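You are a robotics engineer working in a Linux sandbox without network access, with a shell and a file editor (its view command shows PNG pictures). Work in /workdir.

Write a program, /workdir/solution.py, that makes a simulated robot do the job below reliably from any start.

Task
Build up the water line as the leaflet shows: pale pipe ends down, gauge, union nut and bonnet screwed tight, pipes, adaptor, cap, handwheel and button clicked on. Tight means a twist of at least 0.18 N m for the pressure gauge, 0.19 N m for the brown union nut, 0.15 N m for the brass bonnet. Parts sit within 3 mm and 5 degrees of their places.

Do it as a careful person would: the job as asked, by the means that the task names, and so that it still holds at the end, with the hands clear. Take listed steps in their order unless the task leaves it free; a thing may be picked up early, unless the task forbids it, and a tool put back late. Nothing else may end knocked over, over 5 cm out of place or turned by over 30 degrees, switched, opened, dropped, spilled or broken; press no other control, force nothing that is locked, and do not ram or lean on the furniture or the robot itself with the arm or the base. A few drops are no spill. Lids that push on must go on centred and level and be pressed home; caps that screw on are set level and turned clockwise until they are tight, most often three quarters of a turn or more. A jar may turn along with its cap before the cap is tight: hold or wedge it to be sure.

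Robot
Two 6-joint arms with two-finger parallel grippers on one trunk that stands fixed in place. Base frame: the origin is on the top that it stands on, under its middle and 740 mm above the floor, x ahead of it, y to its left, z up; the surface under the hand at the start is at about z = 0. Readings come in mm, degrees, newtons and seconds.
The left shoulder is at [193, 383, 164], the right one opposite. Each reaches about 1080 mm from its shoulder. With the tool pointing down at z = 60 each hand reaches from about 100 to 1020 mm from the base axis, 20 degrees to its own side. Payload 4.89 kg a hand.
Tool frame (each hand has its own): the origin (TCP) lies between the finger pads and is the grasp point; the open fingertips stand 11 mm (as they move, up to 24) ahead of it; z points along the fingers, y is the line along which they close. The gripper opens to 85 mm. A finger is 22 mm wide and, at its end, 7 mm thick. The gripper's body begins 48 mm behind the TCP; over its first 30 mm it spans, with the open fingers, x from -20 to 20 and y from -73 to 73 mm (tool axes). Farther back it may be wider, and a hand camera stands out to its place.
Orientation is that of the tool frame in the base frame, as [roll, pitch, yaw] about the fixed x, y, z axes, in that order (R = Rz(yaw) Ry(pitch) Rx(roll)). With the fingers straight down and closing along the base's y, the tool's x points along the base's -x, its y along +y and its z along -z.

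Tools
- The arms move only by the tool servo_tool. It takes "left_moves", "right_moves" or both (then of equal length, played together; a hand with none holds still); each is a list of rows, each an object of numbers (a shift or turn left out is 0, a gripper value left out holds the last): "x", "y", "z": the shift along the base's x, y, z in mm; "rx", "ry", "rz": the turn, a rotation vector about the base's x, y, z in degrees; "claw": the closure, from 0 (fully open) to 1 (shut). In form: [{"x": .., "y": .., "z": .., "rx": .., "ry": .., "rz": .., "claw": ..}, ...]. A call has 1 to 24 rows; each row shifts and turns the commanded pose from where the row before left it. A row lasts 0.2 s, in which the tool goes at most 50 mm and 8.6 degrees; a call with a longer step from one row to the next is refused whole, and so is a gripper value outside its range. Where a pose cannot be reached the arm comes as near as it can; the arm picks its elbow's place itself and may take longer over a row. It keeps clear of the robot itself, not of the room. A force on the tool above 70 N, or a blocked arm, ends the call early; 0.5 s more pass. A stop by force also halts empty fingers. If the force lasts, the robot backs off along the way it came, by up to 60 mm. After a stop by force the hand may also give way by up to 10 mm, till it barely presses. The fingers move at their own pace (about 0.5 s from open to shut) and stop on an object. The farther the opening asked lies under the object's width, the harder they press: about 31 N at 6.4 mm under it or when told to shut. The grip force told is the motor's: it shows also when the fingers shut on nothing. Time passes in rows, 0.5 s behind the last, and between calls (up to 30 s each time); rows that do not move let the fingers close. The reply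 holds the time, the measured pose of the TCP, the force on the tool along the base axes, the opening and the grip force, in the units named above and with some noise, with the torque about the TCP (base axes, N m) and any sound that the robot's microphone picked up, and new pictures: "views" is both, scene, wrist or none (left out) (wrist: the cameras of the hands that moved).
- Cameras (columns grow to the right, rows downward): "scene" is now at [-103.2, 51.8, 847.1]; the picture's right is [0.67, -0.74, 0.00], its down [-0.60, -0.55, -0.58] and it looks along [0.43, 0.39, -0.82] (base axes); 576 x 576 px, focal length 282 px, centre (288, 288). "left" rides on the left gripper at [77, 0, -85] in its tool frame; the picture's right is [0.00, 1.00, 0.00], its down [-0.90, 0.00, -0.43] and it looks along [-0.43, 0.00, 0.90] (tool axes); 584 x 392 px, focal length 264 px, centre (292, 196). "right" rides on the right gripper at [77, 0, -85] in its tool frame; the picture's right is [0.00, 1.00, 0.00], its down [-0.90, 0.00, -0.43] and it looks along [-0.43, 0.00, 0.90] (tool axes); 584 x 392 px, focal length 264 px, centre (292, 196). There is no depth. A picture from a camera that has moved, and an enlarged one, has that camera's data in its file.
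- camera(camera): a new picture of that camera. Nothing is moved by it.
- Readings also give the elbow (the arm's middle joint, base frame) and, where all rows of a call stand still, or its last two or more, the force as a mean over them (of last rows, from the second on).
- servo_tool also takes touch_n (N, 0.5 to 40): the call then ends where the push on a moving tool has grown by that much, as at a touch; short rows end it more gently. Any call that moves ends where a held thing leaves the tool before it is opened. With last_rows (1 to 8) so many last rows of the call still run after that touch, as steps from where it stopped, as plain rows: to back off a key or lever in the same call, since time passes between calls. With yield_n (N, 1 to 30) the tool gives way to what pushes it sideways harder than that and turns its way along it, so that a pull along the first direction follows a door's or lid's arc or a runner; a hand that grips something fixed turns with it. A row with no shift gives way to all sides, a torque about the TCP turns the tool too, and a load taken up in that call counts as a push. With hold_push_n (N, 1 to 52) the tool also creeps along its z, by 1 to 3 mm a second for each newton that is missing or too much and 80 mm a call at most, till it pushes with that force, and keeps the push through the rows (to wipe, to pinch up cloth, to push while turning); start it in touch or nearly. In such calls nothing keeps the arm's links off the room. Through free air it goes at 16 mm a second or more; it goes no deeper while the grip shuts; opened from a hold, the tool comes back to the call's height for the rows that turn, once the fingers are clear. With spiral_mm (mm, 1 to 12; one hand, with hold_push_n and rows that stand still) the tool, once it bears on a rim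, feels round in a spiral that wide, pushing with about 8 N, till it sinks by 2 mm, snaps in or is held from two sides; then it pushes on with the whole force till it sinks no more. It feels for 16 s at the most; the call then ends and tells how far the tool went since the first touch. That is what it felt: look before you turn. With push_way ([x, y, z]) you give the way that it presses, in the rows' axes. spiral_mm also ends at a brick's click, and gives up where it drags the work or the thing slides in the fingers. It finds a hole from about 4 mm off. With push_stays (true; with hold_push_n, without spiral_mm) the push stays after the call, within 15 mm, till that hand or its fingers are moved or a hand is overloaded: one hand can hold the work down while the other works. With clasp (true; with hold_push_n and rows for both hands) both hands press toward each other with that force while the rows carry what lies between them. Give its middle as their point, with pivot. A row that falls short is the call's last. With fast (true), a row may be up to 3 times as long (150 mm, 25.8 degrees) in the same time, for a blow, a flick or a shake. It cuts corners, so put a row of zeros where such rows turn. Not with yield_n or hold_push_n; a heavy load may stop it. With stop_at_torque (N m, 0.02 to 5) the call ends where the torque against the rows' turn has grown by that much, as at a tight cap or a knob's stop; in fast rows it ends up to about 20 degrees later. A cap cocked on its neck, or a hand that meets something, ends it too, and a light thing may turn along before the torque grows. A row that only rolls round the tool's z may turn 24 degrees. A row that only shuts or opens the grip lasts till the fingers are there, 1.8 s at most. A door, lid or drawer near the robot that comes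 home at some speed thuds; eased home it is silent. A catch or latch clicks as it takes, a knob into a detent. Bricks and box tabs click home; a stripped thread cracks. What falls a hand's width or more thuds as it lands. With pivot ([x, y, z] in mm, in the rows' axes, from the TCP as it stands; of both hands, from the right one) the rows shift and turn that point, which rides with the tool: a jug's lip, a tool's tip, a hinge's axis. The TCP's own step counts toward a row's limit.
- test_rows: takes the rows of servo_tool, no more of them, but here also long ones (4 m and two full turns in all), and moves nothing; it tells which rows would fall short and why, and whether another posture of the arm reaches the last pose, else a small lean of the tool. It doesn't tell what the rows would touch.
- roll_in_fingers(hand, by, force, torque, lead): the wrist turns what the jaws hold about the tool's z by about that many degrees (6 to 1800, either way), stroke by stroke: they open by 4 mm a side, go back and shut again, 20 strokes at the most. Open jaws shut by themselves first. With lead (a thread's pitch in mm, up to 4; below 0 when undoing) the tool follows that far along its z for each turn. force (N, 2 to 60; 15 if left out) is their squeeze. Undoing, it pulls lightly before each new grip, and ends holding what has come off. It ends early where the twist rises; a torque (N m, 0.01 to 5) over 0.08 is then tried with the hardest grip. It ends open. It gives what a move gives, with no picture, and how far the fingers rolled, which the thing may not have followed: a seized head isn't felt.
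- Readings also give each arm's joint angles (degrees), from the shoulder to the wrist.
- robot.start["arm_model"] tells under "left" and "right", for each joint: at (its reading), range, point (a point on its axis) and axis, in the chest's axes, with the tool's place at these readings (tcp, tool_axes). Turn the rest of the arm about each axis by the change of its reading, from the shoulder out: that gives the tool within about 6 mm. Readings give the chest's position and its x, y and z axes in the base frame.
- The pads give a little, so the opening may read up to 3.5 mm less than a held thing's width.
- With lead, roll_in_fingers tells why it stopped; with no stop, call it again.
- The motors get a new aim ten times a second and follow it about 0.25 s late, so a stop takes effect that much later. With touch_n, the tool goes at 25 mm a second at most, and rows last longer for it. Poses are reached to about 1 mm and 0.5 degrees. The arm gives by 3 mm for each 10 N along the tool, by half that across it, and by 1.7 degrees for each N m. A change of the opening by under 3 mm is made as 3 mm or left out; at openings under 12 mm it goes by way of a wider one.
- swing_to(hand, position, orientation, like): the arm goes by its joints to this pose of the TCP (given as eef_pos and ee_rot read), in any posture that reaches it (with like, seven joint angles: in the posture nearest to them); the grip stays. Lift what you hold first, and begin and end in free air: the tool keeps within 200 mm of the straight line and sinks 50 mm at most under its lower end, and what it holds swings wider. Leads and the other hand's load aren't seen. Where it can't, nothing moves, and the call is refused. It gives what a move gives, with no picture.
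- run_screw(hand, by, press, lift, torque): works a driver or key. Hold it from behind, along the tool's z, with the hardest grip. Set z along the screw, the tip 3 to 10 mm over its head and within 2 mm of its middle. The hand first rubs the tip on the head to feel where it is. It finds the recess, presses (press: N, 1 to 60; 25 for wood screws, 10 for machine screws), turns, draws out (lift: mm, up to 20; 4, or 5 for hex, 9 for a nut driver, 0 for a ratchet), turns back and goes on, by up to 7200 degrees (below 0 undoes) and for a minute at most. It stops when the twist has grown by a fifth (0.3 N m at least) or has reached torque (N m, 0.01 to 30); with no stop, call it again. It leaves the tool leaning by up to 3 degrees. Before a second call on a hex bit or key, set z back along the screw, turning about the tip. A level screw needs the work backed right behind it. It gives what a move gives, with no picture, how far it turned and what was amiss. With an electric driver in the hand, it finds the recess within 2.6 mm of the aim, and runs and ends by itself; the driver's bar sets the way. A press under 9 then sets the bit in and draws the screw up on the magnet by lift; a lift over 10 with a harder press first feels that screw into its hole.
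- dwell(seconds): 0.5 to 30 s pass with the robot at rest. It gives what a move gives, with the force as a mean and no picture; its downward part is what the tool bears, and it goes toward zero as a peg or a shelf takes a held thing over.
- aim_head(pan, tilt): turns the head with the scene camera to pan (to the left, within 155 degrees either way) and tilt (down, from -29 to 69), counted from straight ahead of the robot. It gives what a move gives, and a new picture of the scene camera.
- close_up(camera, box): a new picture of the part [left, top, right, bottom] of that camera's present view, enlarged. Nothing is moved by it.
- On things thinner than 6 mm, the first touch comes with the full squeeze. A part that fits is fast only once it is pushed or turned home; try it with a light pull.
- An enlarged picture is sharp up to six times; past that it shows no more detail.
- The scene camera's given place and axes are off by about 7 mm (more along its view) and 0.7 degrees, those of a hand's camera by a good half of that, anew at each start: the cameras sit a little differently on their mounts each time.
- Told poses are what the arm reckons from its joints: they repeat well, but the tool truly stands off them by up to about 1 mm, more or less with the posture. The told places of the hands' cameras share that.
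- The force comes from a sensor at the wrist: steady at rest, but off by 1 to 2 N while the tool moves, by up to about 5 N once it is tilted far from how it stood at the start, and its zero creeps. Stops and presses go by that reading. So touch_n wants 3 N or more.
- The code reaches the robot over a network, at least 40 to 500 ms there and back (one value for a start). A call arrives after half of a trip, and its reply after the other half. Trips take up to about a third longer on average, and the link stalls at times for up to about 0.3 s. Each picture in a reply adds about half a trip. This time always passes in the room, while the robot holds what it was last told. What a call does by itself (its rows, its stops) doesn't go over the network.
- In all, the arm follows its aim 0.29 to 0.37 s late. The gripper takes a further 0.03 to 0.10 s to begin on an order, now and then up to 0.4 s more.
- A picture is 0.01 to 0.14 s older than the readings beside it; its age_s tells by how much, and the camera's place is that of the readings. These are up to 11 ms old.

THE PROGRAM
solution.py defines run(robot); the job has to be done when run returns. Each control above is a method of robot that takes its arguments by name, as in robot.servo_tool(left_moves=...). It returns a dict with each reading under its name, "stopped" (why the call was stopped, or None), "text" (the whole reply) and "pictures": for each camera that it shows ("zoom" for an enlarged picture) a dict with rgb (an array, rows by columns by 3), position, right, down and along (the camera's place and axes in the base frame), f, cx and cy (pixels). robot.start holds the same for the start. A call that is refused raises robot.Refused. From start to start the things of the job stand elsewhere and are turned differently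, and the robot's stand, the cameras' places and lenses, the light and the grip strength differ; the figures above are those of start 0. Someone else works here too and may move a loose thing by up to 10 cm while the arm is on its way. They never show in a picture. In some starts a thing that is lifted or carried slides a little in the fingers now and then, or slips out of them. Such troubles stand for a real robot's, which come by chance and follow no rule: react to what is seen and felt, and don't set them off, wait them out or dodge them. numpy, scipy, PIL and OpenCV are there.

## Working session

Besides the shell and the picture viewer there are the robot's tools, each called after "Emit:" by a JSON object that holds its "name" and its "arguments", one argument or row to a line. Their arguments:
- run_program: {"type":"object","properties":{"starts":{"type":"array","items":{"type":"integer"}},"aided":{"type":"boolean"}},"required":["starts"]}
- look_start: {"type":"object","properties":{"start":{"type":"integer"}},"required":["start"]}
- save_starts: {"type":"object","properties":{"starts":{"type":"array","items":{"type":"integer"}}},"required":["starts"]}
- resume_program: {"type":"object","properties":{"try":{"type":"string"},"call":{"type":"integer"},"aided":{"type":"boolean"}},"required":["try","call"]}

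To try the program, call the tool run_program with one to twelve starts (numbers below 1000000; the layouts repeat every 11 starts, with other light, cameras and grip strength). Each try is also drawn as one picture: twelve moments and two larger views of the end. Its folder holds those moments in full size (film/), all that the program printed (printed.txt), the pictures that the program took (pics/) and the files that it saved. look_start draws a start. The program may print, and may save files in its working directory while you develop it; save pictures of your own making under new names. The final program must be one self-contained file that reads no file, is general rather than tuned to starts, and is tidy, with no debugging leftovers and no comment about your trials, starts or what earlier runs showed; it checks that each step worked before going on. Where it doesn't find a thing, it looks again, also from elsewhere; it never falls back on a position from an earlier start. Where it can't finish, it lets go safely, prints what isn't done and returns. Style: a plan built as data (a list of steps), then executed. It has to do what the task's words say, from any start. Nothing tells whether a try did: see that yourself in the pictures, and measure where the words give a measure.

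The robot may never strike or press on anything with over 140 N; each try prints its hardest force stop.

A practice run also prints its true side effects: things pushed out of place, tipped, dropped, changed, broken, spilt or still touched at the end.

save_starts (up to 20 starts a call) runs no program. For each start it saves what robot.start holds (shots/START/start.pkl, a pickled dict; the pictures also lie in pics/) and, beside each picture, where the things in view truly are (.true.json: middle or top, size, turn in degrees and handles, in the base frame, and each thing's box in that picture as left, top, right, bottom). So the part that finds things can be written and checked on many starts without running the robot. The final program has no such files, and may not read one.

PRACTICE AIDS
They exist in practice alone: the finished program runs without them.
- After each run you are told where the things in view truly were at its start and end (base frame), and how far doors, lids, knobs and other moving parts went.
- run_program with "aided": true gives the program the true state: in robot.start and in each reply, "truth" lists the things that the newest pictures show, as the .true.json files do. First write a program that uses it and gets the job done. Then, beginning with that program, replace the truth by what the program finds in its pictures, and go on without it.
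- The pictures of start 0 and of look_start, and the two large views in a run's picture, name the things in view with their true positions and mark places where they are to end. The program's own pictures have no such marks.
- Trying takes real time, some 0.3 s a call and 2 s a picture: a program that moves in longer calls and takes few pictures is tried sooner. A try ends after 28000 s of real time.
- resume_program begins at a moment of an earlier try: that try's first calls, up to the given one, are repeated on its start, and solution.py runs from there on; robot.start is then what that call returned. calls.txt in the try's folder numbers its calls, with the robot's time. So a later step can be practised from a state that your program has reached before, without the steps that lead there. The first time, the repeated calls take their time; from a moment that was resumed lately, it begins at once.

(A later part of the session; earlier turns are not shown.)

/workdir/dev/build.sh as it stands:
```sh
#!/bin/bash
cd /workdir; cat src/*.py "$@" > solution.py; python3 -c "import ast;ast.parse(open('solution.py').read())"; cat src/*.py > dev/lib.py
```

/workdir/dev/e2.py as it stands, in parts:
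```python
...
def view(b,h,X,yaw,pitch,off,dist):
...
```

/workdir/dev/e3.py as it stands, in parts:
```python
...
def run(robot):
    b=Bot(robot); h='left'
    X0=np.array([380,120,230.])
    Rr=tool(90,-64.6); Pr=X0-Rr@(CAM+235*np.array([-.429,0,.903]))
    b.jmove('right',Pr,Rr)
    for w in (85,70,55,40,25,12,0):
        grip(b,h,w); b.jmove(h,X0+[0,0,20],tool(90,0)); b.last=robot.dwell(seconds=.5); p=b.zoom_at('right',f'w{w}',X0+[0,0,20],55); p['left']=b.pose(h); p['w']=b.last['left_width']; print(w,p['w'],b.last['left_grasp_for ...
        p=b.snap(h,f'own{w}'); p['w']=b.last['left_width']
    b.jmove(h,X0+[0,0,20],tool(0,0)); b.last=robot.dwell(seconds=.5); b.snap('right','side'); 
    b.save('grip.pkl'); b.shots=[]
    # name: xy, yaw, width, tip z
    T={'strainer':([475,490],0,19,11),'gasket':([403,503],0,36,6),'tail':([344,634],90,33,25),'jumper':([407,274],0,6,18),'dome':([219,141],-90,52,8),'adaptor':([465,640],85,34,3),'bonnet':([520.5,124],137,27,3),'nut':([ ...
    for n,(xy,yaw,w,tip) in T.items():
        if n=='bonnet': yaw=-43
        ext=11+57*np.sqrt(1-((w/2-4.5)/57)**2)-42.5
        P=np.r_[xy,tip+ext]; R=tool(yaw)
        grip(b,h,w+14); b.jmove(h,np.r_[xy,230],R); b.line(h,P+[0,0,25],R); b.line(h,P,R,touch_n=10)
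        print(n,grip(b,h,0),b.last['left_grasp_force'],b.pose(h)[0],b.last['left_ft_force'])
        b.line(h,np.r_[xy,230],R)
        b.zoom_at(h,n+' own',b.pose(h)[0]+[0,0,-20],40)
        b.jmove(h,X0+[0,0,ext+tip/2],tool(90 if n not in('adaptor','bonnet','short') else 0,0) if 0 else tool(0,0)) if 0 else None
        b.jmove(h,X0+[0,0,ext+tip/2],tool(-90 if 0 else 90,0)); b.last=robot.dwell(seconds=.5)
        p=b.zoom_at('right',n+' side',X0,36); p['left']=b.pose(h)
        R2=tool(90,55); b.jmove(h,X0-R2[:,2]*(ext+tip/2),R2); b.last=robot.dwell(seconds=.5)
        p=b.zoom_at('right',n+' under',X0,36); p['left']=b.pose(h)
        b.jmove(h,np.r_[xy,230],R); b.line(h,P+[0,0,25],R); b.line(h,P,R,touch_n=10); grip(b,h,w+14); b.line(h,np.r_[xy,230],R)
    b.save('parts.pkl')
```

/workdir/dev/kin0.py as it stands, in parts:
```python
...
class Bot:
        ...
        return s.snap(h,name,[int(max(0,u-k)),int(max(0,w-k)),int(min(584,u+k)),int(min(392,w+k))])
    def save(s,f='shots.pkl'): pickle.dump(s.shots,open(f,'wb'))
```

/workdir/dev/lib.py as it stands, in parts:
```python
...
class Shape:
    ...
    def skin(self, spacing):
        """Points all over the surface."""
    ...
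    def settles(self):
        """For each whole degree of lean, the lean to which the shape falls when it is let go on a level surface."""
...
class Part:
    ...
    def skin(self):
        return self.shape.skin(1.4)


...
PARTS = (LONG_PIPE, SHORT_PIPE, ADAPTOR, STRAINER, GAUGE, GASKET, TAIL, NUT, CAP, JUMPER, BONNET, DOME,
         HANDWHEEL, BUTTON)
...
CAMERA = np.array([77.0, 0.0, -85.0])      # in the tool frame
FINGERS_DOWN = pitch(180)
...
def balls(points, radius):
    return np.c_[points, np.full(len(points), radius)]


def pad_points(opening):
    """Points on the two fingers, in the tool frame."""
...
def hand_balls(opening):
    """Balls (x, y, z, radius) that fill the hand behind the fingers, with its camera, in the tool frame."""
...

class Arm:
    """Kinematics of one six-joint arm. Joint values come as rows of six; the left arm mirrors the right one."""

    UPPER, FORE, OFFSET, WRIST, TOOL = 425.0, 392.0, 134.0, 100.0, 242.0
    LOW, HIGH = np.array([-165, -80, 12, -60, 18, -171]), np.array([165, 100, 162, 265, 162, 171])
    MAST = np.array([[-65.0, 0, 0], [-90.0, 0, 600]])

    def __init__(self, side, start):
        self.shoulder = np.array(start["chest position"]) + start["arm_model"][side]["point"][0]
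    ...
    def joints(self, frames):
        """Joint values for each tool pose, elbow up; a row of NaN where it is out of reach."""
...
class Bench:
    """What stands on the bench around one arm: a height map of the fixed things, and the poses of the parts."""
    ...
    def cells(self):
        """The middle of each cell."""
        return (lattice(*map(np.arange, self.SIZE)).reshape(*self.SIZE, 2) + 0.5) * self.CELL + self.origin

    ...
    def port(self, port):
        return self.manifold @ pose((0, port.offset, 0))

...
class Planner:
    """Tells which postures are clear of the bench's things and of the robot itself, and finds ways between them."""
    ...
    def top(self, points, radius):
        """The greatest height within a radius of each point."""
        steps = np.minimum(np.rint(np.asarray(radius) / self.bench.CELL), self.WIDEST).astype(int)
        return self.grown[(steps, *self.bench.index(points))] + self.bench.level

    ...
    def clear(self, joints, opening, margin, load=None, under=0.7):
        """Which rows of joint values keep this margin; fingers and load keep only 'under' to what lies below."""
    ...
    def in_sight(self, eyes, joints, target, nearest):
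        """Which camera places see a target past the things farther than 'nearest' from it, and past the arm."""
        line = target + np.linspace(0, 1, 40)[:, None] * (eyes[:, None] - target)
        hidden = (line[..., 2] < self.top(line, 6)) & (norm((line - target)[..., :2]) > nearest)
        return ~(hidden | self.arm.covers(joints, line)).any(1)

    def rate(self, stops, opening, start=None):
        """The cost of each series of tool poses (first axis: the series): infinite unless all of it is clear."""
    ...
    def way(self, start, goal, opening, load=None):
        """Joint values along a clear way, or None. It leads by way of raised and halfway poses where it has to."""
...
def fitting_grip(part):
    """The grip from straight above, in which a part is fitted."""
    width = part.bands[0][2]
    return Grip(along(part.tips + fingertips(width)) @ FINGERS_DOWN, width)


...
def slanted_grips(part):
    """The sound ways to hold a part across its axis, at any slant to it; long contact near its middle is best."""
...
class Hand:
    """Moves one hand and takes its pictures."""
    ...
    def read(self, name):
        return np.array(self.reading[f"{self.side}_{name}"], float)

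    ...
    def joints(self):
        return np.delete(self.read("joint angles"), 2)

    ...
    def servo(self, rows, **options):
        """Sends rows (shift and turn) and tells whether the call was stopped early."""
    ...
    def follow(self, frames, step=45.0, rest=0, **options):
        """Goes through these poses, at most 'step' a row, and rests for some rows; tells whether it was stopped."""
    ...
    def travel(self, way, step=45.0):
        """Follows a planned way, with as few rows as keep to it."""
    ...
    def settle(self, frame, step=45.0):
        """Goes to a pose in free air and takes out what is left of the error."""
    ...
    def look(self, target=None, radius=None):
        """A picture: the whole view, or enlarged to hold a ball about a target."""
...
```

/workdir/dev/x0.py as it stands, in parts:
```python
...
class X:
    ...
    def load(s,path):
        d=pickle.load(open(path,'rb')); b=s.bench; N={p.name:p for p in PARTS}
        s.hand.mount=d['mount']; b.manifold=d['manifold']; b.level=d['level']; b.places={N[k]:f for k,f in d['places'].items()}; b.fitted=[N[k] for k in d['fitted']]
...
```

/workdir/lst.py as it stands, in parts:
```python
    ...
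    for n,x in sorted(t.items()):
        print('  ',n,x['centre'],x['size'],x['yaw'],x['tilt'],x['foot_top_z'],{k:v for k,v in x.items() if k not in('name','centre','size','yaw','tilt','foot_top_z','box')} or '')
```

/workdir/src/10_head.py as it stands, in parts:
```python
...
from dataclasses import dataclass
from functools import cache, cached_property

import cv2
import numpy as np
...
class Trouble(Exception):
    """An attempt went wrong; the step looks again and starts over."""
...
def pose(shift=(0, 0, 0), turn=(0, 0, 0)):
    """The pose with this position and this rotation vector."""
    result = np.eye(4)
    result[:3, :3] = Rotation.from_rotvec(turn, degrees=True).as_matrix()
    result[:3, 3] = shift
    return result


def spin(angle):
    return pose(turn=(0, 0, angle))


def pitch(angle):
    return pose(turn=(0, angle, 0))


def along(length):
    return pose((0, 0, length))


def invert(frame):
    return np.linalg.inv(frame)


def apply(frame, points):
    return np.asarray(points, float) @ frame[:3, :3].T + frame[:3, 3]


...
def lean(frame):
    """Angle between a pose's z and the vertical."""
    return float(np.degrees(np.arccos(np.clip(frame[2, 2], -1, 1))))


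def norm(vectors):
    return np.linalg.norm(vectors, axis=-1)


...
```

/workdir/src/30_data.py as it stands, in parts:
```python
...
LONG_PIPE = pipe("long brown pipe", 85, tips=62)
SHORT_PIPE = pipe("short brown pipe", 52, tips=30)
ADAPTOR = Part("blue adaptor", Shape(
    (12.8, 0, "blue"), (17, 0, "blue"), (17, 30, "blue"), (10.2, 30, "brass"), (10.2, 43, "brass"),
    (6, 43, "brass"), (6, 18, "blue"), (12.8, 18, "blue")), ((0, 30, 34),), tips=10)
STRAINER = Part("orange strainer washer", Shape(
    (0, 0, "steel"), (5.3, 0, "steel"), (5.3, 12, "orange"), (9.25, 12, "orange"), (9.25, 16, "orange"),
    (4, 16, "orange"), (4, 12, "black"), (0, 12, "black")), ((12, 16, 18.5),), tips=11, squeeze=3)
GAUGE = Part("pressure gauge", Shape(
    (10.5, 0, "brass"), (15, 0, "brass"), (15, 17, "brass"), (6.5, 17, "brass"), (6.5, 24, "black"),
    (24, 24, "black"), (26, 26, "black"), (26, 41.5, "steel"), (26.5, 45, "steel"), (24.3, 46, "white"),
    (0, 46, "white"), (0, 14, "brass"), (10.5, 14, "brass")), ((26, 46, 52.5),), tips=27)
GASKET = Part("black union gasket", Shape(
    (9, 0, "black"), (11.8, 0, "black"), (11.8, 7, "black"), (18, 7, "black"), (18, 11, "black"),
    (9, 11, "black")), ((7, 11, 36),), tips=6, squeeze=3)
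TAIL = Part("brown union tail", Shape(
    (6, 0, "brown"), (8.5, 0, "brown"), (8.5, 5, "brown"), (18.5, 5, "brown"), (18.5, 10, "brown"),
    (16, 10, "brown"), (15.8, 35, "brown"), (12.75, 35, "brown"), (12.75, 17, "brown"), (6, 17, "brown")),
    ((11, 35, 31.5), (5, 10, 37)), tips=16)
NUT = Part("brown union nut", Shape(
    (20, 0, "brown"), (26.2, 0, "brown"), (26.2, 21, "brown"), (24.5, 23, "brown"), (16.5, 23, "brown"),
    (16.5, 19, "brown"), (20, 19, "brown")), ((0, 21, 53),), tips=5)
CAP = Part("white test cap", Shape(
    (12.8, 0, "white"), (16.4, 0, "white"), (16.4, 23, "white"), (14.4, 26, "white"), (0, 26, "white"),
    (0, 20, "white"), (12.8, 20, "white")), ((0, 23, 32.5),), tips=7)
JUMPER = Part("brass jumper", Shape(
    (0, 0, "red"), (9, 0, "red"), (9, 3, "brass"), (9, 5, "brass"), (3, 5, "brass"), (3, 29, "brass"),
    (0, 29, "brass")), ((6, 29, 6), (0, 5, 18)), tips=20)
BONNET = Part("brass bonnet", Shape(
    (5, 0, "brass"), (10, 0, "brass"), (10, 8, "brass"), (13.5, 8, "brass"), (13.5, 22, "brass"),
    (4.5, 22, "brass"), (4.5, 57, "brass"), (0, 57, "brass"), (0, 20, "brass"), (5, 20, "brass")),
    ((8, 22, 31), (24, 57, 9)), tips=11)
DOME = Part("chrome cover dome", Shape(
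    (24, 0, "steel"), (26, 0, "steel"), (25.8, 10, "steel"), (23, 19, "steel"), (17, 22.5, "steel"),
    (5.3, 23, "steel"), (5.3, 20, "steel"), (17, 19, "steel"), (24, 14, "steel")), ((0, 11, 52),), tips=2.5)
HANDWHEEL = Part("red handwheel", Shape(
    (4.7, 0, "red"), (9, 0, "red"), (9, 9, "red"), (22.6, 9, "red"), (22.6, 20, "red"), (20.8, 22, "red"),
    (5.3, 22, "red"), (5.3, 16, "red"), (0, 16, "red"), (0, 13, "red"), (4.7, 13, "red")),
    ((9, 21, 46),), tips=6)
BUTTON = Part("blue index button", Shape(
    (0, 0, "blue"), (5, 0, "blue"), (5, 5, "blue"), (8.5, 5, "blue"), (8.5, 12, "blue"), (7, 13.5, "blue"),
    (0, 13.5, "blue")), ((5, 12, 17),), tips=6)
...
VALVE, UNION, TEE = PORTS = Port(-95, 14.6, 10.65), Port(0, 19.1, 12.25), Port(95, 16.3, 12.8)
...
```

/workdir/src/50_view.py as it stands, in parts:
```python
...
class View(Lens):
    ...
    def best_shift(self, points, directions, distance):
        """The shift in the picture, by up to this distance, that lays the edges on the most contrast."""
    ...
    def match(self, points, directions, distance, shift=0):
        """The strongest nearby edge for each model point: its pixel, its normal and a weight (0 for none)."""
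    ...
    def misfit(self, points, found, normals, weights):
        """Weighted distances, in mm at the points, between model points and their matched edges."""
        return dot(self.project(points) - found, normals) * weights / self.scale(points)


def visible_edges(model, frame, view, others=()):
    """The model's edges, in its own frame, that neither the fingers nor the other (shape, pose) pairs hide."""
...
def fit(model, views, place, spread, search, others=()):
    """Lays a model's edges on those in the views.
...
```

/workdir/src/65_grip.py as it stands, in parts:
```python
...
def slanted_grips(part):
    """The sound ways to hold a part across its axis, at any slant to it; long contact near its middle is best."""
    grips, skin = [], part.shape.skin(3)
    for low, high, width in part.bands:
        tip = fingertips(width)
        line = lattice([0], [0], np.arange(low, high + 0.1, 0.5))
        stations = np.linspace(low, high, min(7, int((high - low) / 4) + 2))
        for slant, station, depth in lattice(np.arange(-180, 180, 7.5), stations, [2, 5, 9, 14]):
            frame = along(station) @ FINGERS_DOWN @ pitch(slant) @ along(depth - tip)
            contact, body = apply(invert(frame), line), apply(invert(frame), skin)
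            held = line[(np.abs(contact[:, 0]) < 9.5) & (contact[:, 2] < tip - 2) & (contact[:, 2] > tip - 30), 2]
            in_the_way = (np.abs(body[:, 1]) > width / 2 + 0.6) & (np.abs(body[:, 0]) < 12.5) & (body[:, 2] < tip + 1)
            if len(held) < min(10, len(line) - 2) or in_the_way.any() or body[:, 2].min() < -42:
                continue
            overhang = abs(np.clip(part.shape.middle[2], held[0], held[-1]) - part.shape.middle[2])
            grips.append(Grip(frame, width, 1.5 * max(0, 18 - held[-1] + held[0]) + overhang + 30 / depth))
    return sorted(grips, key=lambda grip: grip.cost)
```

```bash
cd /workdir; cat > src/80_carry.py <<'EOF'
# ---------------------------------------------------------------- taking and carrying

class Porter:
    """Takes parts off the bench, carries them and stands them up."""

    PLAY = 12           # how much wider than a part the jaws open
    STEEPEST = 66       # the greatest slant of the tool

    def __init__(self, eyes):
        self.eyes, self.hand, self.bench = eyes, eyes.hand, eyes.bench
        self.part = self.grip = self.held = None      # what is in the fingers, and its pose in the tool frame

    def takes(self, part, grips):
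        """The clear ways to take a part where it rests, cheapest first: (cost, grip, turn about the part's axis)."""
        frame, planner = self.bench.places[part], Planner(self.hand.arm, self.bench, [part])
        turns = np.arange(0, 360, 15 if abs(frame[2, 2]) > 0.99 else 180)
        turned = frame @ np.array([spin(turn) for turn in turns])
        backs = np.array([along(-back) for back in (0, 15, 40, 75)])
        found = []
        for width in {grip.width for grip in grips}:
            options = [(grip, turn, tool) for grip in grips if grip.width == width
                       for turn, tool in zip(turns, turned @ grip.frame) if slant(tool) < self.STEEPEST]
            if options:
                stops = np.array([tool for _, _, tool in options])[:, None] @ backs
                costs = planner.rate(stops, width + self.PLAY, self.hand.joints)
                found += [(cost + grip.cost, grip, turn) for cost, (grip, turn, _) in zip(costs, options)]
        return sorted((take for take in found if np.isfinite(take[0])), key=lambda take: take[0])

    def take(self, part, grip, turn):
        """Looks at the part from close by, grips it, lifts it and measures how it sits in the fingers."""
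        hand, places = self.hand, self.bench.places
        hand.grip(grip.width + self.PLAY)
        self.eyes.go(places[part] @ spin(turn) @ grip.frame @ along(-75))
        places[part] = self.eyes.on_bench(part)
        tool = places[part] @ spin(turn) @ grip.frame
        hand.settle(tool @ along(-22))
        if hand.follow([tool], 4, rest=1, touch_n=8):
            raise Trouble(f"the fingers met something at the {part.name}")
        hand.grip(grip.width - part.squeeze)
        self.part, self.grip, self.held = part, grip, invert(hand.pose) @ places.pop(part)
        hand.follow([along(12) @ hand.aim], 5)
        hand.follow([along(40) @ hand.aim], 20, rest=2)
        self.held = self.eyes.in_hand(part, self.held)

    def carry(self, targets, rises):
        """Brings the part over the best of these poses of it; the hand must be clear at each rise over that pose."""
        planner = Planner(self.hand.arm, self.bench)
        stops = np.array([along(rise) for rise in rises]) @ (targets @ invert(self.held))[:, None]
        costs = planner.rate(stops, self.grip.width + self.PLAY, self.hand.joints)
        if not np.isfinite(costs.min()):
            raise Trouble(f"there is no room for the hand with the {self.part.name}")
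        self.eyes.go(stops[costs.argmin(), -1], apply(self.held, self.part.shape.skin(6)))
        self.held = self.eyes.in_hand(self.part, self.held)
        return targets[costs.argmin()]

    def let_go(self):
        """Opens the fingers and draws them back."""
        self.bench.places[self.part] = self.hand.pose @ self.held
        self.hand.grip(self.grip.width + self.PLAY)
        self.part = None
        self.hand.follow([self.hand.aim @ along(-50)], 12, rest=1)

    def free_spots(self, part):
        """Some places near the part, apart from each other, with room around them and in easy reach."""
        planner = Planner(self.hand.arm, self.bench, [part])
        spots = self.bench.cells[::5, ::5].reshape(-1, 2)
        offset = spots - self.hand.arm.shoulder[:2]
        spots = spots[(norm(offset) > 280) & (norm(offset) < 520) & (offset[:, 0] > 120)]
        room = sum(planner.top(spots, radius) < self.bench.level + 3 for radius in (40, 50, 60, 72))
        cost = np.where(room > 0, norm(spots - self.bench.places[part][:2, 3]) - 50 * room, np.inf)
        chosen = []
        while len(chosen) < 6 and np.isfinite(cost.min()):
            chosen.append(spots[cost.argmin()])
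            cost[norm(spots - chosen[-1]) < 70] = np.inf
        return chosen

    def plan_standing(self, part):
        """A grip, and poses on free spots in which it leaves the part upright, or nearer to that than it is."""
        shape, planner = part.shape, Planner(self.hand.arm, self.bench, [part])
        takes, spots = self.takes(part, slanted_grips(part)), self.free_spots(part)
        now = lean(self.bench.places[part])
        for leaning in sorted({0, 20, 40, 55, 70, 85, *shape.rests}, key=lambda angle: (shape.settles[angle], angle)):
            if leaning and shape.settles[min(leaning + 5, 180)] > now - 10:
                continue
            plans = []
            for side in (0, 180) if leaning else (0,):
                resting = shape.resting((0, 0), 0, leaning, self.bench.level) @ spin(side)
                targets = np.array([pose((*spot, 0)) @ spin(heading) @ resting
                                    for spot in spots for heading in range(0, 360, 30)]).reshape(-1, 4, 4)
                fitting = ((cost, grip, turn) for cost, grip, turn in takes
                           if slant(resting @ grip.frame) < self.STEEPEST
                           and lowest_of_hand(resting @ grip.frame, grip.width) > self.bench.level + 3)
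                for cost, grip, turn in islice(fitting, 25):
                    tools = targets @ grip.frame
                    stops = np.stack([tools, tools @ along(-25), tools @ along(-50), along(30) @ tools], 1)
                    costs = planner.rate(stops, grip.width + self.PLAY) + np.arange(len(targets)) // 12 * 4
                    if np.isfinite(costs).any():
                        plans.append((cost + costs.min(), grip, turn, targets[costs < costs.min() + 4]))
            if plans:
                return min(plans, key=lambda plan: plan[0])[1:]
        raise Trouble(f"the {part.name} can't be gripped where it lies")

    def stand_up(self, part):
        grip, turn, targets = self.plan_standing(part)
        self.take(part, grip, turn)
        target = self.carry(targets, (1, 30))
        self.hand.settle(along(4) @ target @ invert(self.held), 15)
        self.hand.follow([along(-3) @ target @ invert(self.held)], 0.8, touch_n=3)
        self.let_go()


EOF
python3 - <<'EOF'
s=open('src/10_head.py').read()
s=s.replace("from functools import cache, cached_property\n","from functools import cache, cached_property\nfrom itertools import islice\n")
s=s.replace('''def norm(vectors):''','''def slant(tool):
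    """Angle between the fingers and straight down."""
    return 180 - lean(tool)


def norm(vectors):''')
open('src/10_head.py','w').write(s)
s=open('src/40_arm.py').read()
s=s.replace('''class Arm:''','''def lowest_of_hand(tool, opening):
    hand = np.r_[hand_balls(opening), balls(pad_points(opening), -2)]
    return float(np.min(apply(tool, hand[:, :3])[:, 2] - hand[:, 3]))


class Arm:''')
open('src/40_arm.py','w').write(s)
EOF
dev/build.sh; cd dev; cat > t2.py <<'EOF'
from lib import *
import time,json,pickle,sys
N={p.name:p for p in PARTS}
class E: pass
for s in map(int,sys.argv[1:]):
    t={}
    for c in ['scene','left','right']:
        for x in json.load(open(f'../shots/{s}/pics/000_{c}.true.json'))['things']: t[x['name']]=x
    d=pickle.load(open(f'../shots/{s}/start.pkl','rb'))
    class R: start=d
    ys=np.mean([x['centre'][1] for n,x in t.items() if n in N])
    h=Hand(R,'left' if ys>0 else 'right'); b=Bench(h.arm); e=E(); e.hand=h; e.bench=b
    b.manifold=pose((340,424 if ys>0 else -280,0)); c=b.cells
    b.others[(c[...,0]>530)]=np.clip((c[...,0][c[...,0]>530]-515)*2,0,270)*(abs(c[...,1]-b.manifold[1,3])<215)[c[...,0]>530]
    for n,x in t.items():
        if n in N: b.places[N[n]]=N[n].shape.resting(x['centre'][:2],x['yaw']+(90 if 'bonnet' in n else 0),x['tilt'])
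    P=Porter(e); print('==',s)
    for p in list(b.places):
        t0=time.time()
        if lean(b.places[p])<1 and (k:=P.takes(p,[fitting_grip(p)])):
            if k[0][0]>20: print(' ',p.name,'top',round(k[0][0]))
            continue
        try:
            g,turn,T=P.plan_standing(p); print(' ',p.name,b.places[p][:2,3].round(),'src slant',round(slant(b.places[p]@spin(turn)@g.frame)),'dst',round(slant(T[0]@g.frame)),'lean',round(lean(T[0])),'cost',round(g.cost),g.width,len(T),T[0][:2,3].round(),round(time.time()-t0,1))
        except Trouble as x: print(' ',p.name,b.places[p][:2,3].round(),x)
EOF
python3 t2.py 0 1 2 3 4 5 6 7 8 9 10
```

```text
== 0
  brown union tail [179. 589.] src slant 30 dst 30 lean 0 cost 3 31.5 9 [241. 731.] 1.3
  chrome cover dome [ 61. 264.] the chrome cover dome can't be gripped where it lies
  long brown pipe [278. 644.] the long brown pipe can't be gripped where it lies
  blue adaptor [354. 339.] the blue adaptor can't be gripped where it lies
  brass bonnet [340.  86.] src slant 30 dst 60 lean 0 cost 16 9 4 [341.  91.] 0.9
  short brown pipe [179. 502.] the short brown pipe can't be gripped where it lies
  white test cap [525. 608.] the white test cap can't be gripped where it lies
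== 1
  black union gasket [ 150. -320.] src slant 30 dst 30 lean 0 cost 31 36 4 [ 211. -139.] 0.4
  brown union tail [ 206. -276.] src slant 37 dst 37 lean 0 cost 2 31.5 6 [ 211. -139.] 1.1
  long brown pipe [ 286. -222.] the long brown pipe can't be gripped where it lies
  blue adaptor [343. 105.] src slant 30 dst 60 lean 0 cost 2 34 4 [221.  71.] 0.7
  short brown pipe [ 116. -154.] src slant 52 dst 38 lean 0 cost 6 25 3 [ 181. -119.] 0.7
== 2
  brown union tail [150. 290.] src slant 37 dst 37 lean 0 cost 2 31.5 6 [181. 161.] 1.0
  chrome cover dome [238. 288.] the chrome cover dome can't be gripped where it lies
  long brown pipe [367. 654.] src slant 45 dst 45 lean 0 cost 8 25 5 [381. 671.] 0.7
  blue adaptor [420. 502.] src slant 8 dst 62 lean 20 cost 5 34 4 [467. 695.] 0.3
  brass bonnet [296. 122.] src slant 37 dst 53 lean 0 cost 16 9 2 [251. 111.] 0.8
  brown union nut [239. 461.] src slant 15 dst 15 lean 0 cost 6 53 8 [281. 701.] 1.1
  short brown pipe [397. 243.] the short brown pipe can't be gripped where it lies
== 3
  brown union tail [259. 472.] src slant 8 dst 8 lean 0 cost 2 31.5 11 [451. 521.] 1.1
  long brown pipe [155. 607.] the long brown pipe can't be gripped where it lies
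  blue adaptor [285. 601.] src slant 30 dst 60 lean 0 cost 9 34 2 [251. 631.] 0.4
  brass bonnet [253. 305.] the brass bonnet can't be gripped where it lies
  short brown pipe [541. 665.] src slant 37 dst 53 lean 0 cost 12 25 1 [491. 711.] 0.6
== 4
  orange strainer washer [200. 426.] src slant 52 dst 52 lean 0 cost 28 18.5 3 [251. 211.] 0.8
  long brown pipe [257. 659.] the long brown pipe can't be gripped where it lies
  blue adaptor [331. 677.] src slant 30 dst 60 lean 0 cost 9 34 3 [341. 721.] 0.9
  brass bonnet [160. 313.] the brass bonnet can't be gripped where it lies
  short brown pipe [257. 719.] src slant 52 dst 38 lean 0 cost 6 25 6 [231. 751.] 0.9
  white test cap [577. 663.] src slant 52 dst 52 lean 0 cost 3 32.5 4 [481. 701.] 1.1
  blue index button [224. 325.] the blue index button can't be gripped where it lies
== 5
  black union gasket top 28
  long brown pipe [290. 702.] src slant 52 dst 38 lean 0 cost 6 25 6 [291. 721.] 0.8
  blue adaptor [463. 619.] src slant 30 dst 60 lean 0 cost 2 34 1 [451. 621.] 0.8
  brass bonnet [539. 106.] src slant 30 dst 60 lean 0 cost 16 9 2 [491. 131.] 0.8
  brown union nut [263. 529.] src slant 15 dst 15 lean 0 cost 6 53 11 [201. 751.] 1.2
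  short brown pipe [490. 366.] src slant 30 dst 60 lean 0 cost 47 25 3 [461. 361.] 0.2
  red handwheel [271. 381.] src slant 8 dst 8 lean 0 cost 11 46 12 [381. 191.] 1.1
== 6
  long brown pipe [252. 495.] the long brown pipe can't be gripped where it lies
  blue adaptor [399. 258.] src slant 30 dst 60 lean 0 cost 15 34 1 [281. 201.] 0.4
  brass bonnet [246. 412.] the brass bonnet can't be gripped where it lies
  blue index button [125. 226.] the blue index button can't be gripped where it lies
== 7
  black union gasket [221. 499.] src slant 15 dst 15 lean 0 cost 28 36 11 [331. 671.] 0.9
  chrome cover dome [160. 360.] the chrome cover dome can't be gripped where it lies
  long brown pipe [140. 808.] the long brown pipe can't be gripped where it lies
  blue adaptor [266. 595.] the blue adaptor can't be gripped where it lies
  brass bonnet [443. 358.] src slant 30 dst 60 lean 0 cost 16 9 1 [451. 381.] 0.7
  short brown pipe [467. 762.] src slant 30 dst 60 lean 0 cost 8 25 4 [461. 751.] 0.8
== 8
  black union gasket [ 183. -313.] src slant 30 dst 30 lean 0 cost 31 36 8 [181. -39.] 0.7
  brass jumper [ 258. -461.] src slant 38 dst 38 lean 0 cost 2 6 7 [ 291. -609.] 1.2
  long brown pipe [269. -28.] src slant 52 dst 38 lean 0 cost 6 25 7 [241.  -9.] 0.8
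  blue adaptor [ 122. -111.] src slant 8 dst 62 lean 20 cost 2 34 2 [181. -42.] 0.7
  brass bonnet [ 241. -545.] the brass bonnet can't be gripped where it lies
  brown union nut [ 261. -370.] src slant 15 dst 15 lean 0 cost 6 53 8 [ 291. -609.] 1.1
  short brown pipe [562.  31.] the short brown pipe can't be gripped where it lies
== 9
  brass jumper [396. 385.] src slant 30 dst 30 lean 0 cost 25 6 11 [381. 211.] 1.2
  long brown pipe [128. 645.] the long brown pipe can't be gripped where it lies
  blue adaptor [413. 437.] src slant 30 dst 60 lean 0 cost 10 34 3 [381. 211.] 0.5
  brass bonnet [271. 342.] the brass bonnet can't be gripped where it lies
  brown union nut [263. 501.] src slant 15 dst 15 lean 0 cost 6 53 8 [261. 621.] 1.3
  short brown pipe [380. 737.] src slant 52 dst 38 lean 0 cost 6 25 8 [381. 741.] 1.0
  white test cap [225. 386.] src slant 37 dst 37 lean 0 cost 2 32.5 6 [251. 211.] 1.1
== 10
  brown union tail [ 164. -484.] src slant 37 dst 37 lean 0 cost 2 31.5 8 [ 291. -579.] 1.0
  brass jumper [ 393. -402.] src slant 30 dst 30 lean 0 cost 25 6 7 [ 451. -469.] 1.1
  chrome cover dome [ 392. -338.] the chrome cover dome can't be gripped where it lies
  long brown pipe [260.  30.] src slant 45 dst 45 lean 0 cost 8 25 9 [261.  31.] 0.8
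  blue adaptor [ 144. -206.] src slant 30 dst 60 lean 0 cost 2 34 4 [181.  71.] 0.4
  pressure gauge [  74. -291.] src slant 45 dst 45 lean 0 cost 5 52.5 5 [ 331. -499.] 1.2
  short brown pipe [ 396. -269.] the short brown pipe can't be gripped where it lies
  red handwheel [ 206. -324.] src slant 30 dst 30 lean 0 cost 11 46 5 [ 331. -499.] 1.0
  white test cap [ 331. -157.] the white test cap can't be gripped where it lies
```

```bash
cd /workdir; python3 - <<'EOF'
s=open('src/65_grip.py').read()
s=s.replace("stations = np.linspace(low, high, min(7, int((high - low) / 4) + 2))","stations = np.r_[low - 6, np.linspace(low, high, min(7, int((high - low) / 4) + 2)), high + 3, high + 6]")
open('src/65_grip.py','w').write(s)
s=open('src/80_carry.py').read()
s=s.replace('eyes','scout')
open('src/80_carry.py','w').write(s)
EOF
cat > dev/x0.py <<'EOF'
import pickle, time
SHOTS=[]
def keep(tag,view,**k):
    SHOTS.append(dict(tag=tag,rgb=view.rgb,told=view.told,frame=view.frame,focal=view.focal,centre=view.centre,tool=view.tool,opening=view.opening,**k))
class X:
    "experiment helper: truth for coarse places"
    def __init__(s,robot,state=None):
        s.robot=robot; now=robot.start
        if state: robot.start=pickle.load(open('/workdir/shots/5/start.pkl','rb'))
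        s.hand=h=Hand(robot,'left'); s.arm=h.arm; s.bench=b=Bench(h.arm); h.reading=now; h.aim=h.pose
        b.manifold=pose((340,424,0))
        c=b.cells
        for y0 in (435,-280,1135):
            m=(abs(c[...,1]-y0)<215)&(c[...,0]>518)&(c[...,0]<720); b.others[m]=np.minimum(270,(c[...,0][m]-515)*2)
        for x,y,a,bb,hh in [(300,825,24,32,67),(440,-5,27,27,16),(355,-5,27,27,16),(230,820,10,10,15),(230,890,15,25,41),(260,15,11,11,25)]:
            b.others[(abs(c[...,0]-x)<a)&(abs(c[...,1]-y)<bb)]=hh
        s.p=Porter(s); s.n=0
        if state: s.load(state)
        else:
            Hand(robot,'right').follow([pose((400,-420,350))@FINGERS_DOWN])
            D=[(STRAINER,475,490),(GASKET,403,503),(TAIL,344,634),(JUMPER,407,274),(DOME,219,141),(LONG_PIPE,298,744,-101),(ADAPTOR,465,640,-95),(BONNET,518,125,-43),(NUT,263,529),(GAUGE,152,650),(SHORT_PIPE,467,354,27),(HANDWHEEL,271,381),(CAP,232,636),(BUTTON,293,160)]
            for p,x,y,*a in D: b.places[p]=p.shape.resting((x,y-1),a[0] if a else 0,90 if a else 0)
            s.calibrate()
    def truth(s,part):
        for t in s.robot.camera(camera='left')['truth']:
            if t['name']==part.name: return t
    def go(s,frame,load=None):
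        p=Planner(s.arm,s.bench); q=s.arm.joints([frame])[0]
        w=p.way(s.hand.joints,q,s.hand.opening,load)
        if w is None: raise Trouble('no way')
        s.hand.travel(w,45 if load is None else 30)
    def view_pose(s,target,yaw,slant,dist,off=0):
        a=np.radians(25.4+off); v=np.array([-np.sin(a),0,np.cos(a)])
        return pose(target)@spin(yaw)@FINGERS_DOWN@pitch(25.4+off-slant)@pose(-CAMERA-dist*v)
    def calibrate(s):
        b=s.bench; views=[]
        for yaw,slant,dist,off in [(0,10,260,-10),(90,40,200,0),(150,10,230,0),(-90,40,200,0),(-150,20,200,-5),(0,5,170,0)]:
            f=s.view_pose(apply(b.manifold,[0,0,70]),yaw,slant,dist,off)
            try: s.go(f)
            except Trouble as e: print('skip',yaw,e); continue
            views+=[(p,s.hand.look(apply(b.port(p),[0,0,70]),34)) for p in PORTS]
        m0=b.manifold; x=np.zeros(10)
        def put(x):
            for p,v in views: v.frame=v.told@pose(x[:3],x[3:6])
            b.manifold=m0@pose(x[6:9],(0,0,x[9]))
        for search,dist in [(10,1.5),(4,1.5),(0,1),(0,.6),(0,.6)]:
            put(x); M=[]
            for p,v in views:
                pts,d=visible_edges(p,b.port(p),v)
                if len(pts)<20: continue
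                e=apply(b.port(p),pts),d@b.port(p)[:3,:3].T
                M.append((p,v,pts,v.match(*e,dist,v.best_shift(*e,search) if search else 0)))
            def res(x):
                put(x); return np.concatenate([v.misfit(apply(b.port(p),pts),*m) for p,v,pts,m in M])
            r=least_squares(res,x,loss='soft_l1',f_scale=dist/3); x=r.x
        put(x); s.hand.mount=pose(x[:3],x[3:6]); b.level=b.manifold[2,3]; print('cal',x.round(2),np.median(abs(r.fun)).round(3))
    def on_bench(s,part):
        frame=s.bench.places[part]; sh=part.shape; c=apply(frame,sh.middle)
        t=s.truth(part)
        if t is None or norm(np.array(t['centre'][:2])-c[:2]-[0,1])>6 or abs(t['tilt']-lean(frame))>15:
            print('  MOVED',part.name,t and (t['centre'],t['tilt'],t['yaw']))
            if t:
                hd=t['yaw']+(90 if part is BONNET else 0); old=np.degrees(np.arctan2(frame[1,2],frame[0,2]))
                if abs((hd-old+180)%360-180)>90: hd+=180
                s.bench.places[part]=sh.resting(np.array(t['centre'][:2])-[0,1],hd,sh.settles[int(t['tilt'])],s.bench.level)
            raise Trouble('moved')
        v=s.hand.look(c,sh.reach+8)
        hd=np.degrees(np.arctan2(frame[1,2],frame[0,2])) if lean(frame)>1 else np.degrees(np.arctan2(frame[1,0],frame[0,0]))
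        f,sup=fit(sh,[v],lambda x:sh.resting(c[:2]+x[:2],hd+x[2],lean(frame),s.bench.level),[5,5,5 if lean(frame)>1 else .01],5)
        keep('pre',v,part=part.name,fit=f); print(' measured',part.name,(apply(f,sh.middle)-c).round(2),round(sup,2)); return f
    def in_hand(s,part,held):
        h=s.hand; T=h.pose; sh=part.shape; v=h.look(apply(T@held,sh.middle),sh.reach+6)
        place=lambda x:T@pose(x[:3])@held@pose(sh.middle)@pose(turn=(x[3],x[4],0))@pose(-sh.middle)
        f,sup=fit(sh,[v],place,[2,.5,1,1.5,1.5],3); keep('hand',v,part=part.name,fit=f)
        n=invert(T)@f; print(' in hand',part.name,(n-held)[:3,3].round(2),np.degrees((n-held)[:3,2]).round(1),round(sup,2),'w',h.opening,h.read('grasp_force')); return held if s.blind else n
    blind=False
    def say(s,tag):
        h=s.hand; r=h.reading; snd=[l for l in r['text'].split('\n') if not l.startswith(('left_','right_','chest','clock','left joints','stopped in','head','left joint'))]
        P=invert(s.bench.manifold)@(h.pose@s.p.held if s.p.part else h.pose)
        print('  ',tag,'t',r['clock'],'P',P[:3,3].round(1),'lean',round(lean(P),1),'F',h.read('ft_force'),'M',h.read('moment'),'w',h.opening,(r['stopped'] or '')[:s.long],snd)
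    long=60
    def get(s,part):
        for k in range(5):
            try:
                t=s.p.takes(part,[fitting_grip(part)]) if lean(s.bench.places[part])<1 else []
                if t: s.p.take(part,*t[0][1:]); return
                s.p.stand_up(part); f=s.bench.places[part]; s.say('stood'); print('  stood lean',round(lean(f),1),f[:3,3].round(1)); s.bench.places[part]=part.shape.resting(apply(f,part.shape.middle),0,part.shape.settles[int(lean(f))],s.bench.level)
            except Trouble as e:
                print('TROUBLE',e)
                if part not in s.bench.places: raise
    def over(s,part,port,seat,top):
        s.get(part); T=s.bench.port(port)
        s.t=s.p.carry(np.array([T@spin(a) for a in range(0,360,15)]),(seat,top+12))
        s.hand.settle(s.t@along(top+3)@invert(s.p.held),12); s.say('over')
    def lower(s,bottom,touch=4,step=1):
        s.hand.follow([s.t@along(bottom)@invert(s.p.held)],step,touch_n=touch); s.say('lower')
    def push(s,forces):
        for n in forces:
            s.hand.servo([np.zeros(6)]*8,hold_push_n=n); s.say(f'push {n}')
    def release(s):
        part=s.p.part; s.p.let_go(); s.say('open'); b=s.bench; b.fitted.append(part); b.places[part]=s.check(part,b.places[part]); s.save(part.name.split()[-1]+part.name[0])
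    def check(s,part,frame):
        h=s.hand; sh=part.shape; c=apply(frame,sh.middle); vs=[]
        for yaws,slant in (((0,30,-30,60,-60),30),((90,-90,120,-120,60,-60,0,30,-30),60)):
            for yaw in yaws:
                f=s.view_pose(c,yaw,slant,190); p=Planner(s.arm,s.bench); q=s.arm.joints([f])
                if p.clear(q,h.opening,10)[0] and p.in_sight(apply(f,CAMERA)[None],q,c,35)[0]: s.go(f); vs.append(h.look(c,sh.reach+12)); break
        oth=[(q.shape,s.bench.places[q]) for q in s.bench.fitted if q is not part]+[(p.shape,s.bench.port(p)) for p in PORTS]
        f,sup=fit(sh,vs,lambda x:pose(x[:3])@frame@pose(turn=(x[3],x[4],0)),[1,1,4,2,2],4,oth)
        for v in vs: keep('check',v,part=part.name,fit=f)
        t=s.truth(part)
        print(' CHECK',part.name,apply(invert(s.bench.manifold),f[:3,3]).round(2),'lean',round(lean(f),1),round(sup,2),'truth',t and (t['centre'],t['foot_top_z'],t['tilt'],t['yaw']),'clock',h.reading['clock'])
        return f
    def save(s,name='state'):
        b=s.bench; pickle.dump(dict(mount=s.hand.mount,manifold=b.manifold,level=b.level,places={p.name:f for p,f in b.places.items()},fitted=[p.name for p in b.fitted],hold=s.p.part and (s.p.part.name,s.p.held),t=getattr(s,'t',None)),open(name+'.pkl','wb')); pickle.dump(SHOTS,open('shots.pkl','wb'))
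    def load(s,path):
        d=pickle.load(open(path,'rb')); b=s.bench; N={p.name:p for p in PARTS}
        s.hand.mount=d['mount']; b.manifold=d['manifold']; b.level=d['level']; b.places={N[k]:f for k,f in d['places'].items()}; b.fitted=[N[k] for k in d['fitted']]; s.t=d['t']
        if d['hold']: s.p.part=N[d['hold'][0]]; s.p.held=d['hold'][1]; s.p.grip=fitting_grip(s.p.part)
EOF
sed -i 's/((7, 11, 36),), tips=6, squeeze=3/((7, 11, 36),), tips=6, squeeze=6/' src/30_data.py
cat > dev/x1.py <<'EOF'
def run(robot):
    s=X(robot)
    try:
        s.long=400; s.over(JUMPER,VALVE,54,70); s.lower(52); s.hand.servo([np.zeros(6)]*3); s.say('rest'); s.release(); s.long=60
        s.blind=True; s.over(GASKET,UNION,64,70); s.blind=False; s.lower(62); s.release()
        s.over(LONG_PIPE,TEE,50,70); s.lower(46); s.push([6,12,18,24,32]); s.release()
        s.over(BONNET,VALVE,62,84); s.lower(60); s.save('bonnet_on')
    finally: s.save()
EOF
dev/build.sh dev/x0.py dev/x1.py
```

```text
(no output)
```

Emit:
{"name": "run_program", "arguments": {
  "starts": [5],
  "aided": true
}}

```text
start 5: the program crashed; ended at 186 s after 117 calls; force stops 0; side effects: none; picture: runs/009_start5/film.png
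truly, at the start (base frame, mm): orange strainer washer middle [475.0, 490.0, 8.0], turned 168.0 degrees; black union gasket middle [403.0, 503.0, 6.0], turned -70.0 degrees; brown union tail middle [344.0, 634.0, 18.0], turned -17.0 degrees; brass jumper middle [407.0, 274.0, 15.0], turned 95.0 degrees; chrome cover dome middle [219.0, 141.0, 12.0], turned -123.0 degrees; long brown pipe middle [298.0, 744.0, 13.0], turned 79.0 degrees; blue adaptor middle [465.0, 640.0, 17.0], turned 85.0 degrees; brass bonnet middle [518.0, 125.0, 13.0], turned 47.0 degrees; brown union nut middle [263.0, 529.0, 12.0], turned 106.0 degrees; pressure gauge middle [152.0, 650.0, 23.0], turned -35.0 degrees; short brown pipe middle [467.0, 354.0, 13.0], turned -153.0 degrees; red handwheel middle [271.0, 381.0, 11.0], turned -10.0 degrees; white test cap middle [232.0, 636.0, 13.0], turned -93.0 degrees; blue index button middle [293.0, 160.0, 7.0], turned -154.0 degrees; red cement tile middle [440.0, -5.0, 8.0], turned -85.0 degrees; blue cement tile middle [355.0, -5.0, 8.0], turned 94.0 degrees
truly, at the end (base frame, mm): orange strainer washer middle [475.0, 490.0, 8.0], turned 168.0 degrees; black union gasket middle [403.0, 502.0, 6.0], turned -81.0 degrees; brown union tail middle [344.0, 634.0, 18.0], turned -17.0 degrees; brass jumper middle [340.0, 331.0, 69.0], turned 110.0 degrees; long brown pipe middle [340.0, 520.0, 95.0], turned 152.0 degrees; blue adaptor middle [465.0, 640.0, 17.0], turned 85.0 degrees; brown union nut middle [263.0, 529.0, 12.0], turned 106.0 degrees; pressure gauge middle [152.0, 650.0, 23.0], turned -35.0 degrees; red handwheel middle [271.0, 381.0, 11.0], turned -10.0 degrees; white test cap middle [232.0, 636.0, 13.0], turned -93.0 degrees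; leaflet middle [617.0, 435.0, 133.0], turned -91.0 degrees; orange socket tester middle [300.0, 825.0, 35.0], turned -90.0 degrees; white dimmer knob middle [230.0, 820.0, 8.0], turned -90.0 degrees; leaflet middle [614.0, -280.0, 133.0], turned -90.0 degrees; front edge trim middle [225.0, -300.0, 8.0], turned -90.0 degrees; blue dimmer module middle [230.0, 890.0, 21.0], turned -85.0 degrees
 lean 119.4 F [-0.9 -2.8  0.1] M [0.22 0.01 0.37] w 37.5  []
  stood lean 0.2 [291.  722.   -0.9]
 measured long brown pipe [-0.32 -0.17  0.  ] 0.78
 in hand long brown pipe [0.04 0.62 1.41] [-0.6  0.  -0. ] 0.88 w 24.3 40.3
 in hand long brown pipe [-0.23 -0.41 -0.46] [-0.1 -0.1  0. ] 0.88 w 24.3 40.1
   over t 161.9 P [ 0.3 95.4 72.4] lean 0.3 F [-0.7 -0.1  0.6] M [ 0.02 -0.12  0.01] w 24.3  []
   lower t 166.9 P [ 0.9 95.6 53.3] lean 0.4 F [0.7 0.6 0.2] M [ 0.01 -0.15  0.01] w 24.3 stopped in row 22 (left hand): the force on the tool changed []
   push 6 t 169.3 P [ 0.9 95.9 52.3] lean 0.4 F [0.9 0.5 6.2] M [ 0.   -0.16 -0.01] w 24.3  []
   push 12 t 171.7 P [ 0.9 96.  52.2] lean 0.4 F [ 0.1 -0.3 11.3] M [-0.1  -0.06  0.  ] w 24.3  []
   push 18 t 174.1 P [ 1.5 96.5 51.3] lean 0.4 F [ 0.3 -1.6 16.9] M [ 0.01 -0.03 -0.1 ] w 24.3  ['heard: snap']
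   push 24 t 176.4 P [ 1.6 96.7 51.3] lean 0.5 F [-1.1 -2.5 22.4] M [-0.02 -0.03 -0.09] w 24.3  []
   push 32 t 178.8 P [ 1.5 96.7 51.2] lean 0.5 F [-0.1 -2.9 29.7] M [-0.01 -0.11 -0.16] w 24.3  []
   open t 182.4 P [ -0.7  94.  177.2] lean 179.2 F [-0.4 -0.2  0. ] M [ 0.01 -0.07 -0.03] w 37.2  []
Traceback (most recent call last):
  File "solution.py", line 1104, in run
    s.over(LONG_PIPE,TEE,50,70); s.lower(46); s.push([6,12,18,24,32]); s.release()
                                                                       ~~~~~~~~~^^
  File "solution.py", line 1080, in release
    part=s.p.part; s.p.let_go(); s.say('open'); b=s.bench; b.fitted.append(part); b.places[part]=s.check(part,b.places[part]); s.save(part.name.split()[-1]+part.name[0])
                                                                                                 ~~~~~~~^^^^^^^^^^^^^^^^^^^^^
  File "solution.py", line 1086, in check
    if p.clear(q,h.opening,10)[0] and p.in_sight(apply(f,CAMERA)[None],q,c,35)[0]: s.go(f); vs.append(h.look(c,sh.reach+12)); break
                                                                                   ~~~~^^^
  File "solution.py", line 1010, in go
    s.hand.travel(w,45 if load is None else 30)
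    ~~~~~~~~~~~~~^^^^^^^^^^^^^^^^^^^^^^^^^^^^^^
  File "solution.py", line 831, in travel
    raise Trouble("the arm fell short of its way")
<run_path>.Trouble: the arm fell short of its way
```

```bash
cd /workdir; head -42 runs/009_start5/printed.txt | cut -c1-520
```

```text
cal [-3.61  2.56  1.81  0.15  0.07 -0.44  0.2   0.04  0.19  0.45] 0.106
 measured brass jumper [0.52 0.22 0.19] 0.75
 in hand brass jumper [-0.04 -0.42  0.  ] [-0.7 -0.6  0. ] 0.95 w 5.7 38.7
 in hand brass jumper [ 0.13 -0.1   0.2 ] [ 0.  -0.9  0. ] 0.94 w 5.7 38.6
   over t 51.9 P [ -0.4 -94.9  73.2] lean 0.1 F [-0.4 -0.2  0.4] M [ 0.01 -0.05  0.01] w 5.7  []
   lower t 57.0 P [ -0.1 -94.9  54. ] lean 0.1 F [0.1 0.  1.3] M [-0.02 -0.01 -0.01] w 5.7 stopped in row 22 (left hand): the force on the tool changed by as much as was asked; the commanded pose now lies on the row's line, as far along as the tool got []
   rest t 58.4 P [ -0.2 -94.9  54. ] lean 0.1 F [-0.1 -0.2  1. ] M [ 0.02 -0.04 -0.01] w 5.7  []
   open t 61.5 P [ -2.  -91.9 149.4] lean 178.3 F [-0.5  0.   0. ] M [-0.01 -0.09 -0.02] w 18.0  []
 CHECK brass jumper [ -1.2  -94.46  54.81] lean 0.4 0.8 truth ([340.0, 331.0, 69.0], [54.0, 83.0], 0, 110.0) clock 67.4
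 measured black union gasket [ 0.1  -0.12  0.19] 0.97
 in hand black union gasket [2.54 0.31 0.09] [0.7 0.1 0. ] 0.38 w 30.0 0.0
 in hand black union gasket [ 2.72 -0.13  0.58] [-1.6  0.1  0. ] 0.35 w 30.0 0.0
   over t 89.9 P [ 0.5 -0.5 73.2] lean 0.1 F [-0.2 -0.1  0.4] M [ 0.01 -0.05  0.  ] w 30.0  []
   lower t 92.9 P [ 0.9 -0.  64.3] lean 0.1 F [-0.3 -0.2  1. ] M [ 0.   -0.04  0.  ] w 30.0 stopped in row 12 (left hand): the force on the tool changed []
   open t 96.0 P [  1.2  -0.2 143.4] lean 179.4 F [-0.5 -0.1  0. ] M [-0.01 -0.08 -0.03] w 48.0  []
 CHECK black union gasket [ 0.2  -0.42 61.26] lean 6.3 0.38 truth ([403.0, 502.0, 6.0], [0.0, 11.0], 0, -81.0) clock 108.9
 measured long brown pipe [0.07 0.63 0.19] 0.85
 in hand long brown pipe [-0.29 -0.61 -0.94] [ 0.4 -0.1  0.7] 0.84 w 24.9 40.3
 in hand long brown pipe [-1.03  0.19  1.85] [-0.1  0.2 -0.2] 0.81 w 24.9 40.7
   stood t 140.0 P [-109.   297.3   77.4] lean 119.4 F [-0.9 -2.8  0.1] M [0.22 0.01 0.37] w 37.5  []
  stood lean 0.2 [291.  722.   -0.9]
 measured long brown pipe [-0.32 -0.17  0.  ] 0.78
 in hand long brown pipe [0.04 0.62 1.41] [-0.6  0.  -0. ] 0.88 w 24.3 40.3
 in hand long brown pipe [-0.23 -0.41 -0.46] [-0.1 -0.1  0. ] 0.88 w 24.3 40.1
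   over t 161.9 P [ 0.3 95.4 72.4] lean 0.3 F [-0.7 -0.1  0.6] M [ 0.02 -0.12  0.01] w 24.3  []
   lower t 166.9 P [ 0.9 95.6 53.3] lean 0.4 F [0.7 0.6 0.2] M [ 0.01 -0.15  0.01] w 24.3 stopped in row 22 (left hand): the force on the tool changed []
   push 6 t 169.3 P [ 0.9 95.9 52.3] lean 0.4 F [0.9 0.5 6.2] M [ 0.   -0.16 -0.01] w 24.3  []
   push 12 t 171.7 P [ 0.9 96.  52.2] lean 0.4 F [ 0.1 -0.3 11.3] M [-0.1  -0.06  0.  ] w 24.3  []
   push 18 t 174.1 P [ 1.5 96.5 51.3] lean 0.4 F [ 0.3 -1.6 16.9] M [ 0.01 -0.03 -0.1 ] w 24.3  ['heard: snap']
   push 24 t 176.4 P [ 1.6 96.7 51.3] lean 0.5 F [-1.1 -2.5 22.4] M [-0.02 -0.03 -0.09] w 24.3  []
   push 32 t 178.8 P [ 1.5 96.7 51.2] lean 0.5 F [-0.1 -2.9 29.7] M [-0.01 -0.11 -0.16] w 24.3  []
   open t 182.4 P [ -0.7  94.  177.2] lean 179.2 F [-0.4 -0.2  0. ] M [ 0.01 -0.07 -0.03] w 37.2  []
Traceback (most recent call last):
  File "solution.py", line 1104, in run
    s.over(LONG_PIPE,TEE,50,70); s.lower(46); s.push([6,12,18,24,32]); s.release()
                                                                       ~~~~~~~~~^^
  File "solution.py", line 1080, in release
    part=s.p.part; s.p.let_go(); s.say('open'); b=s.bench; b.fitted.append(part); b.places[part]=s.check(part,b.places[part]); s.save(part.name.split()[-1]+part.name[0])
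```

View /workdir/runs/009_start5/film.png

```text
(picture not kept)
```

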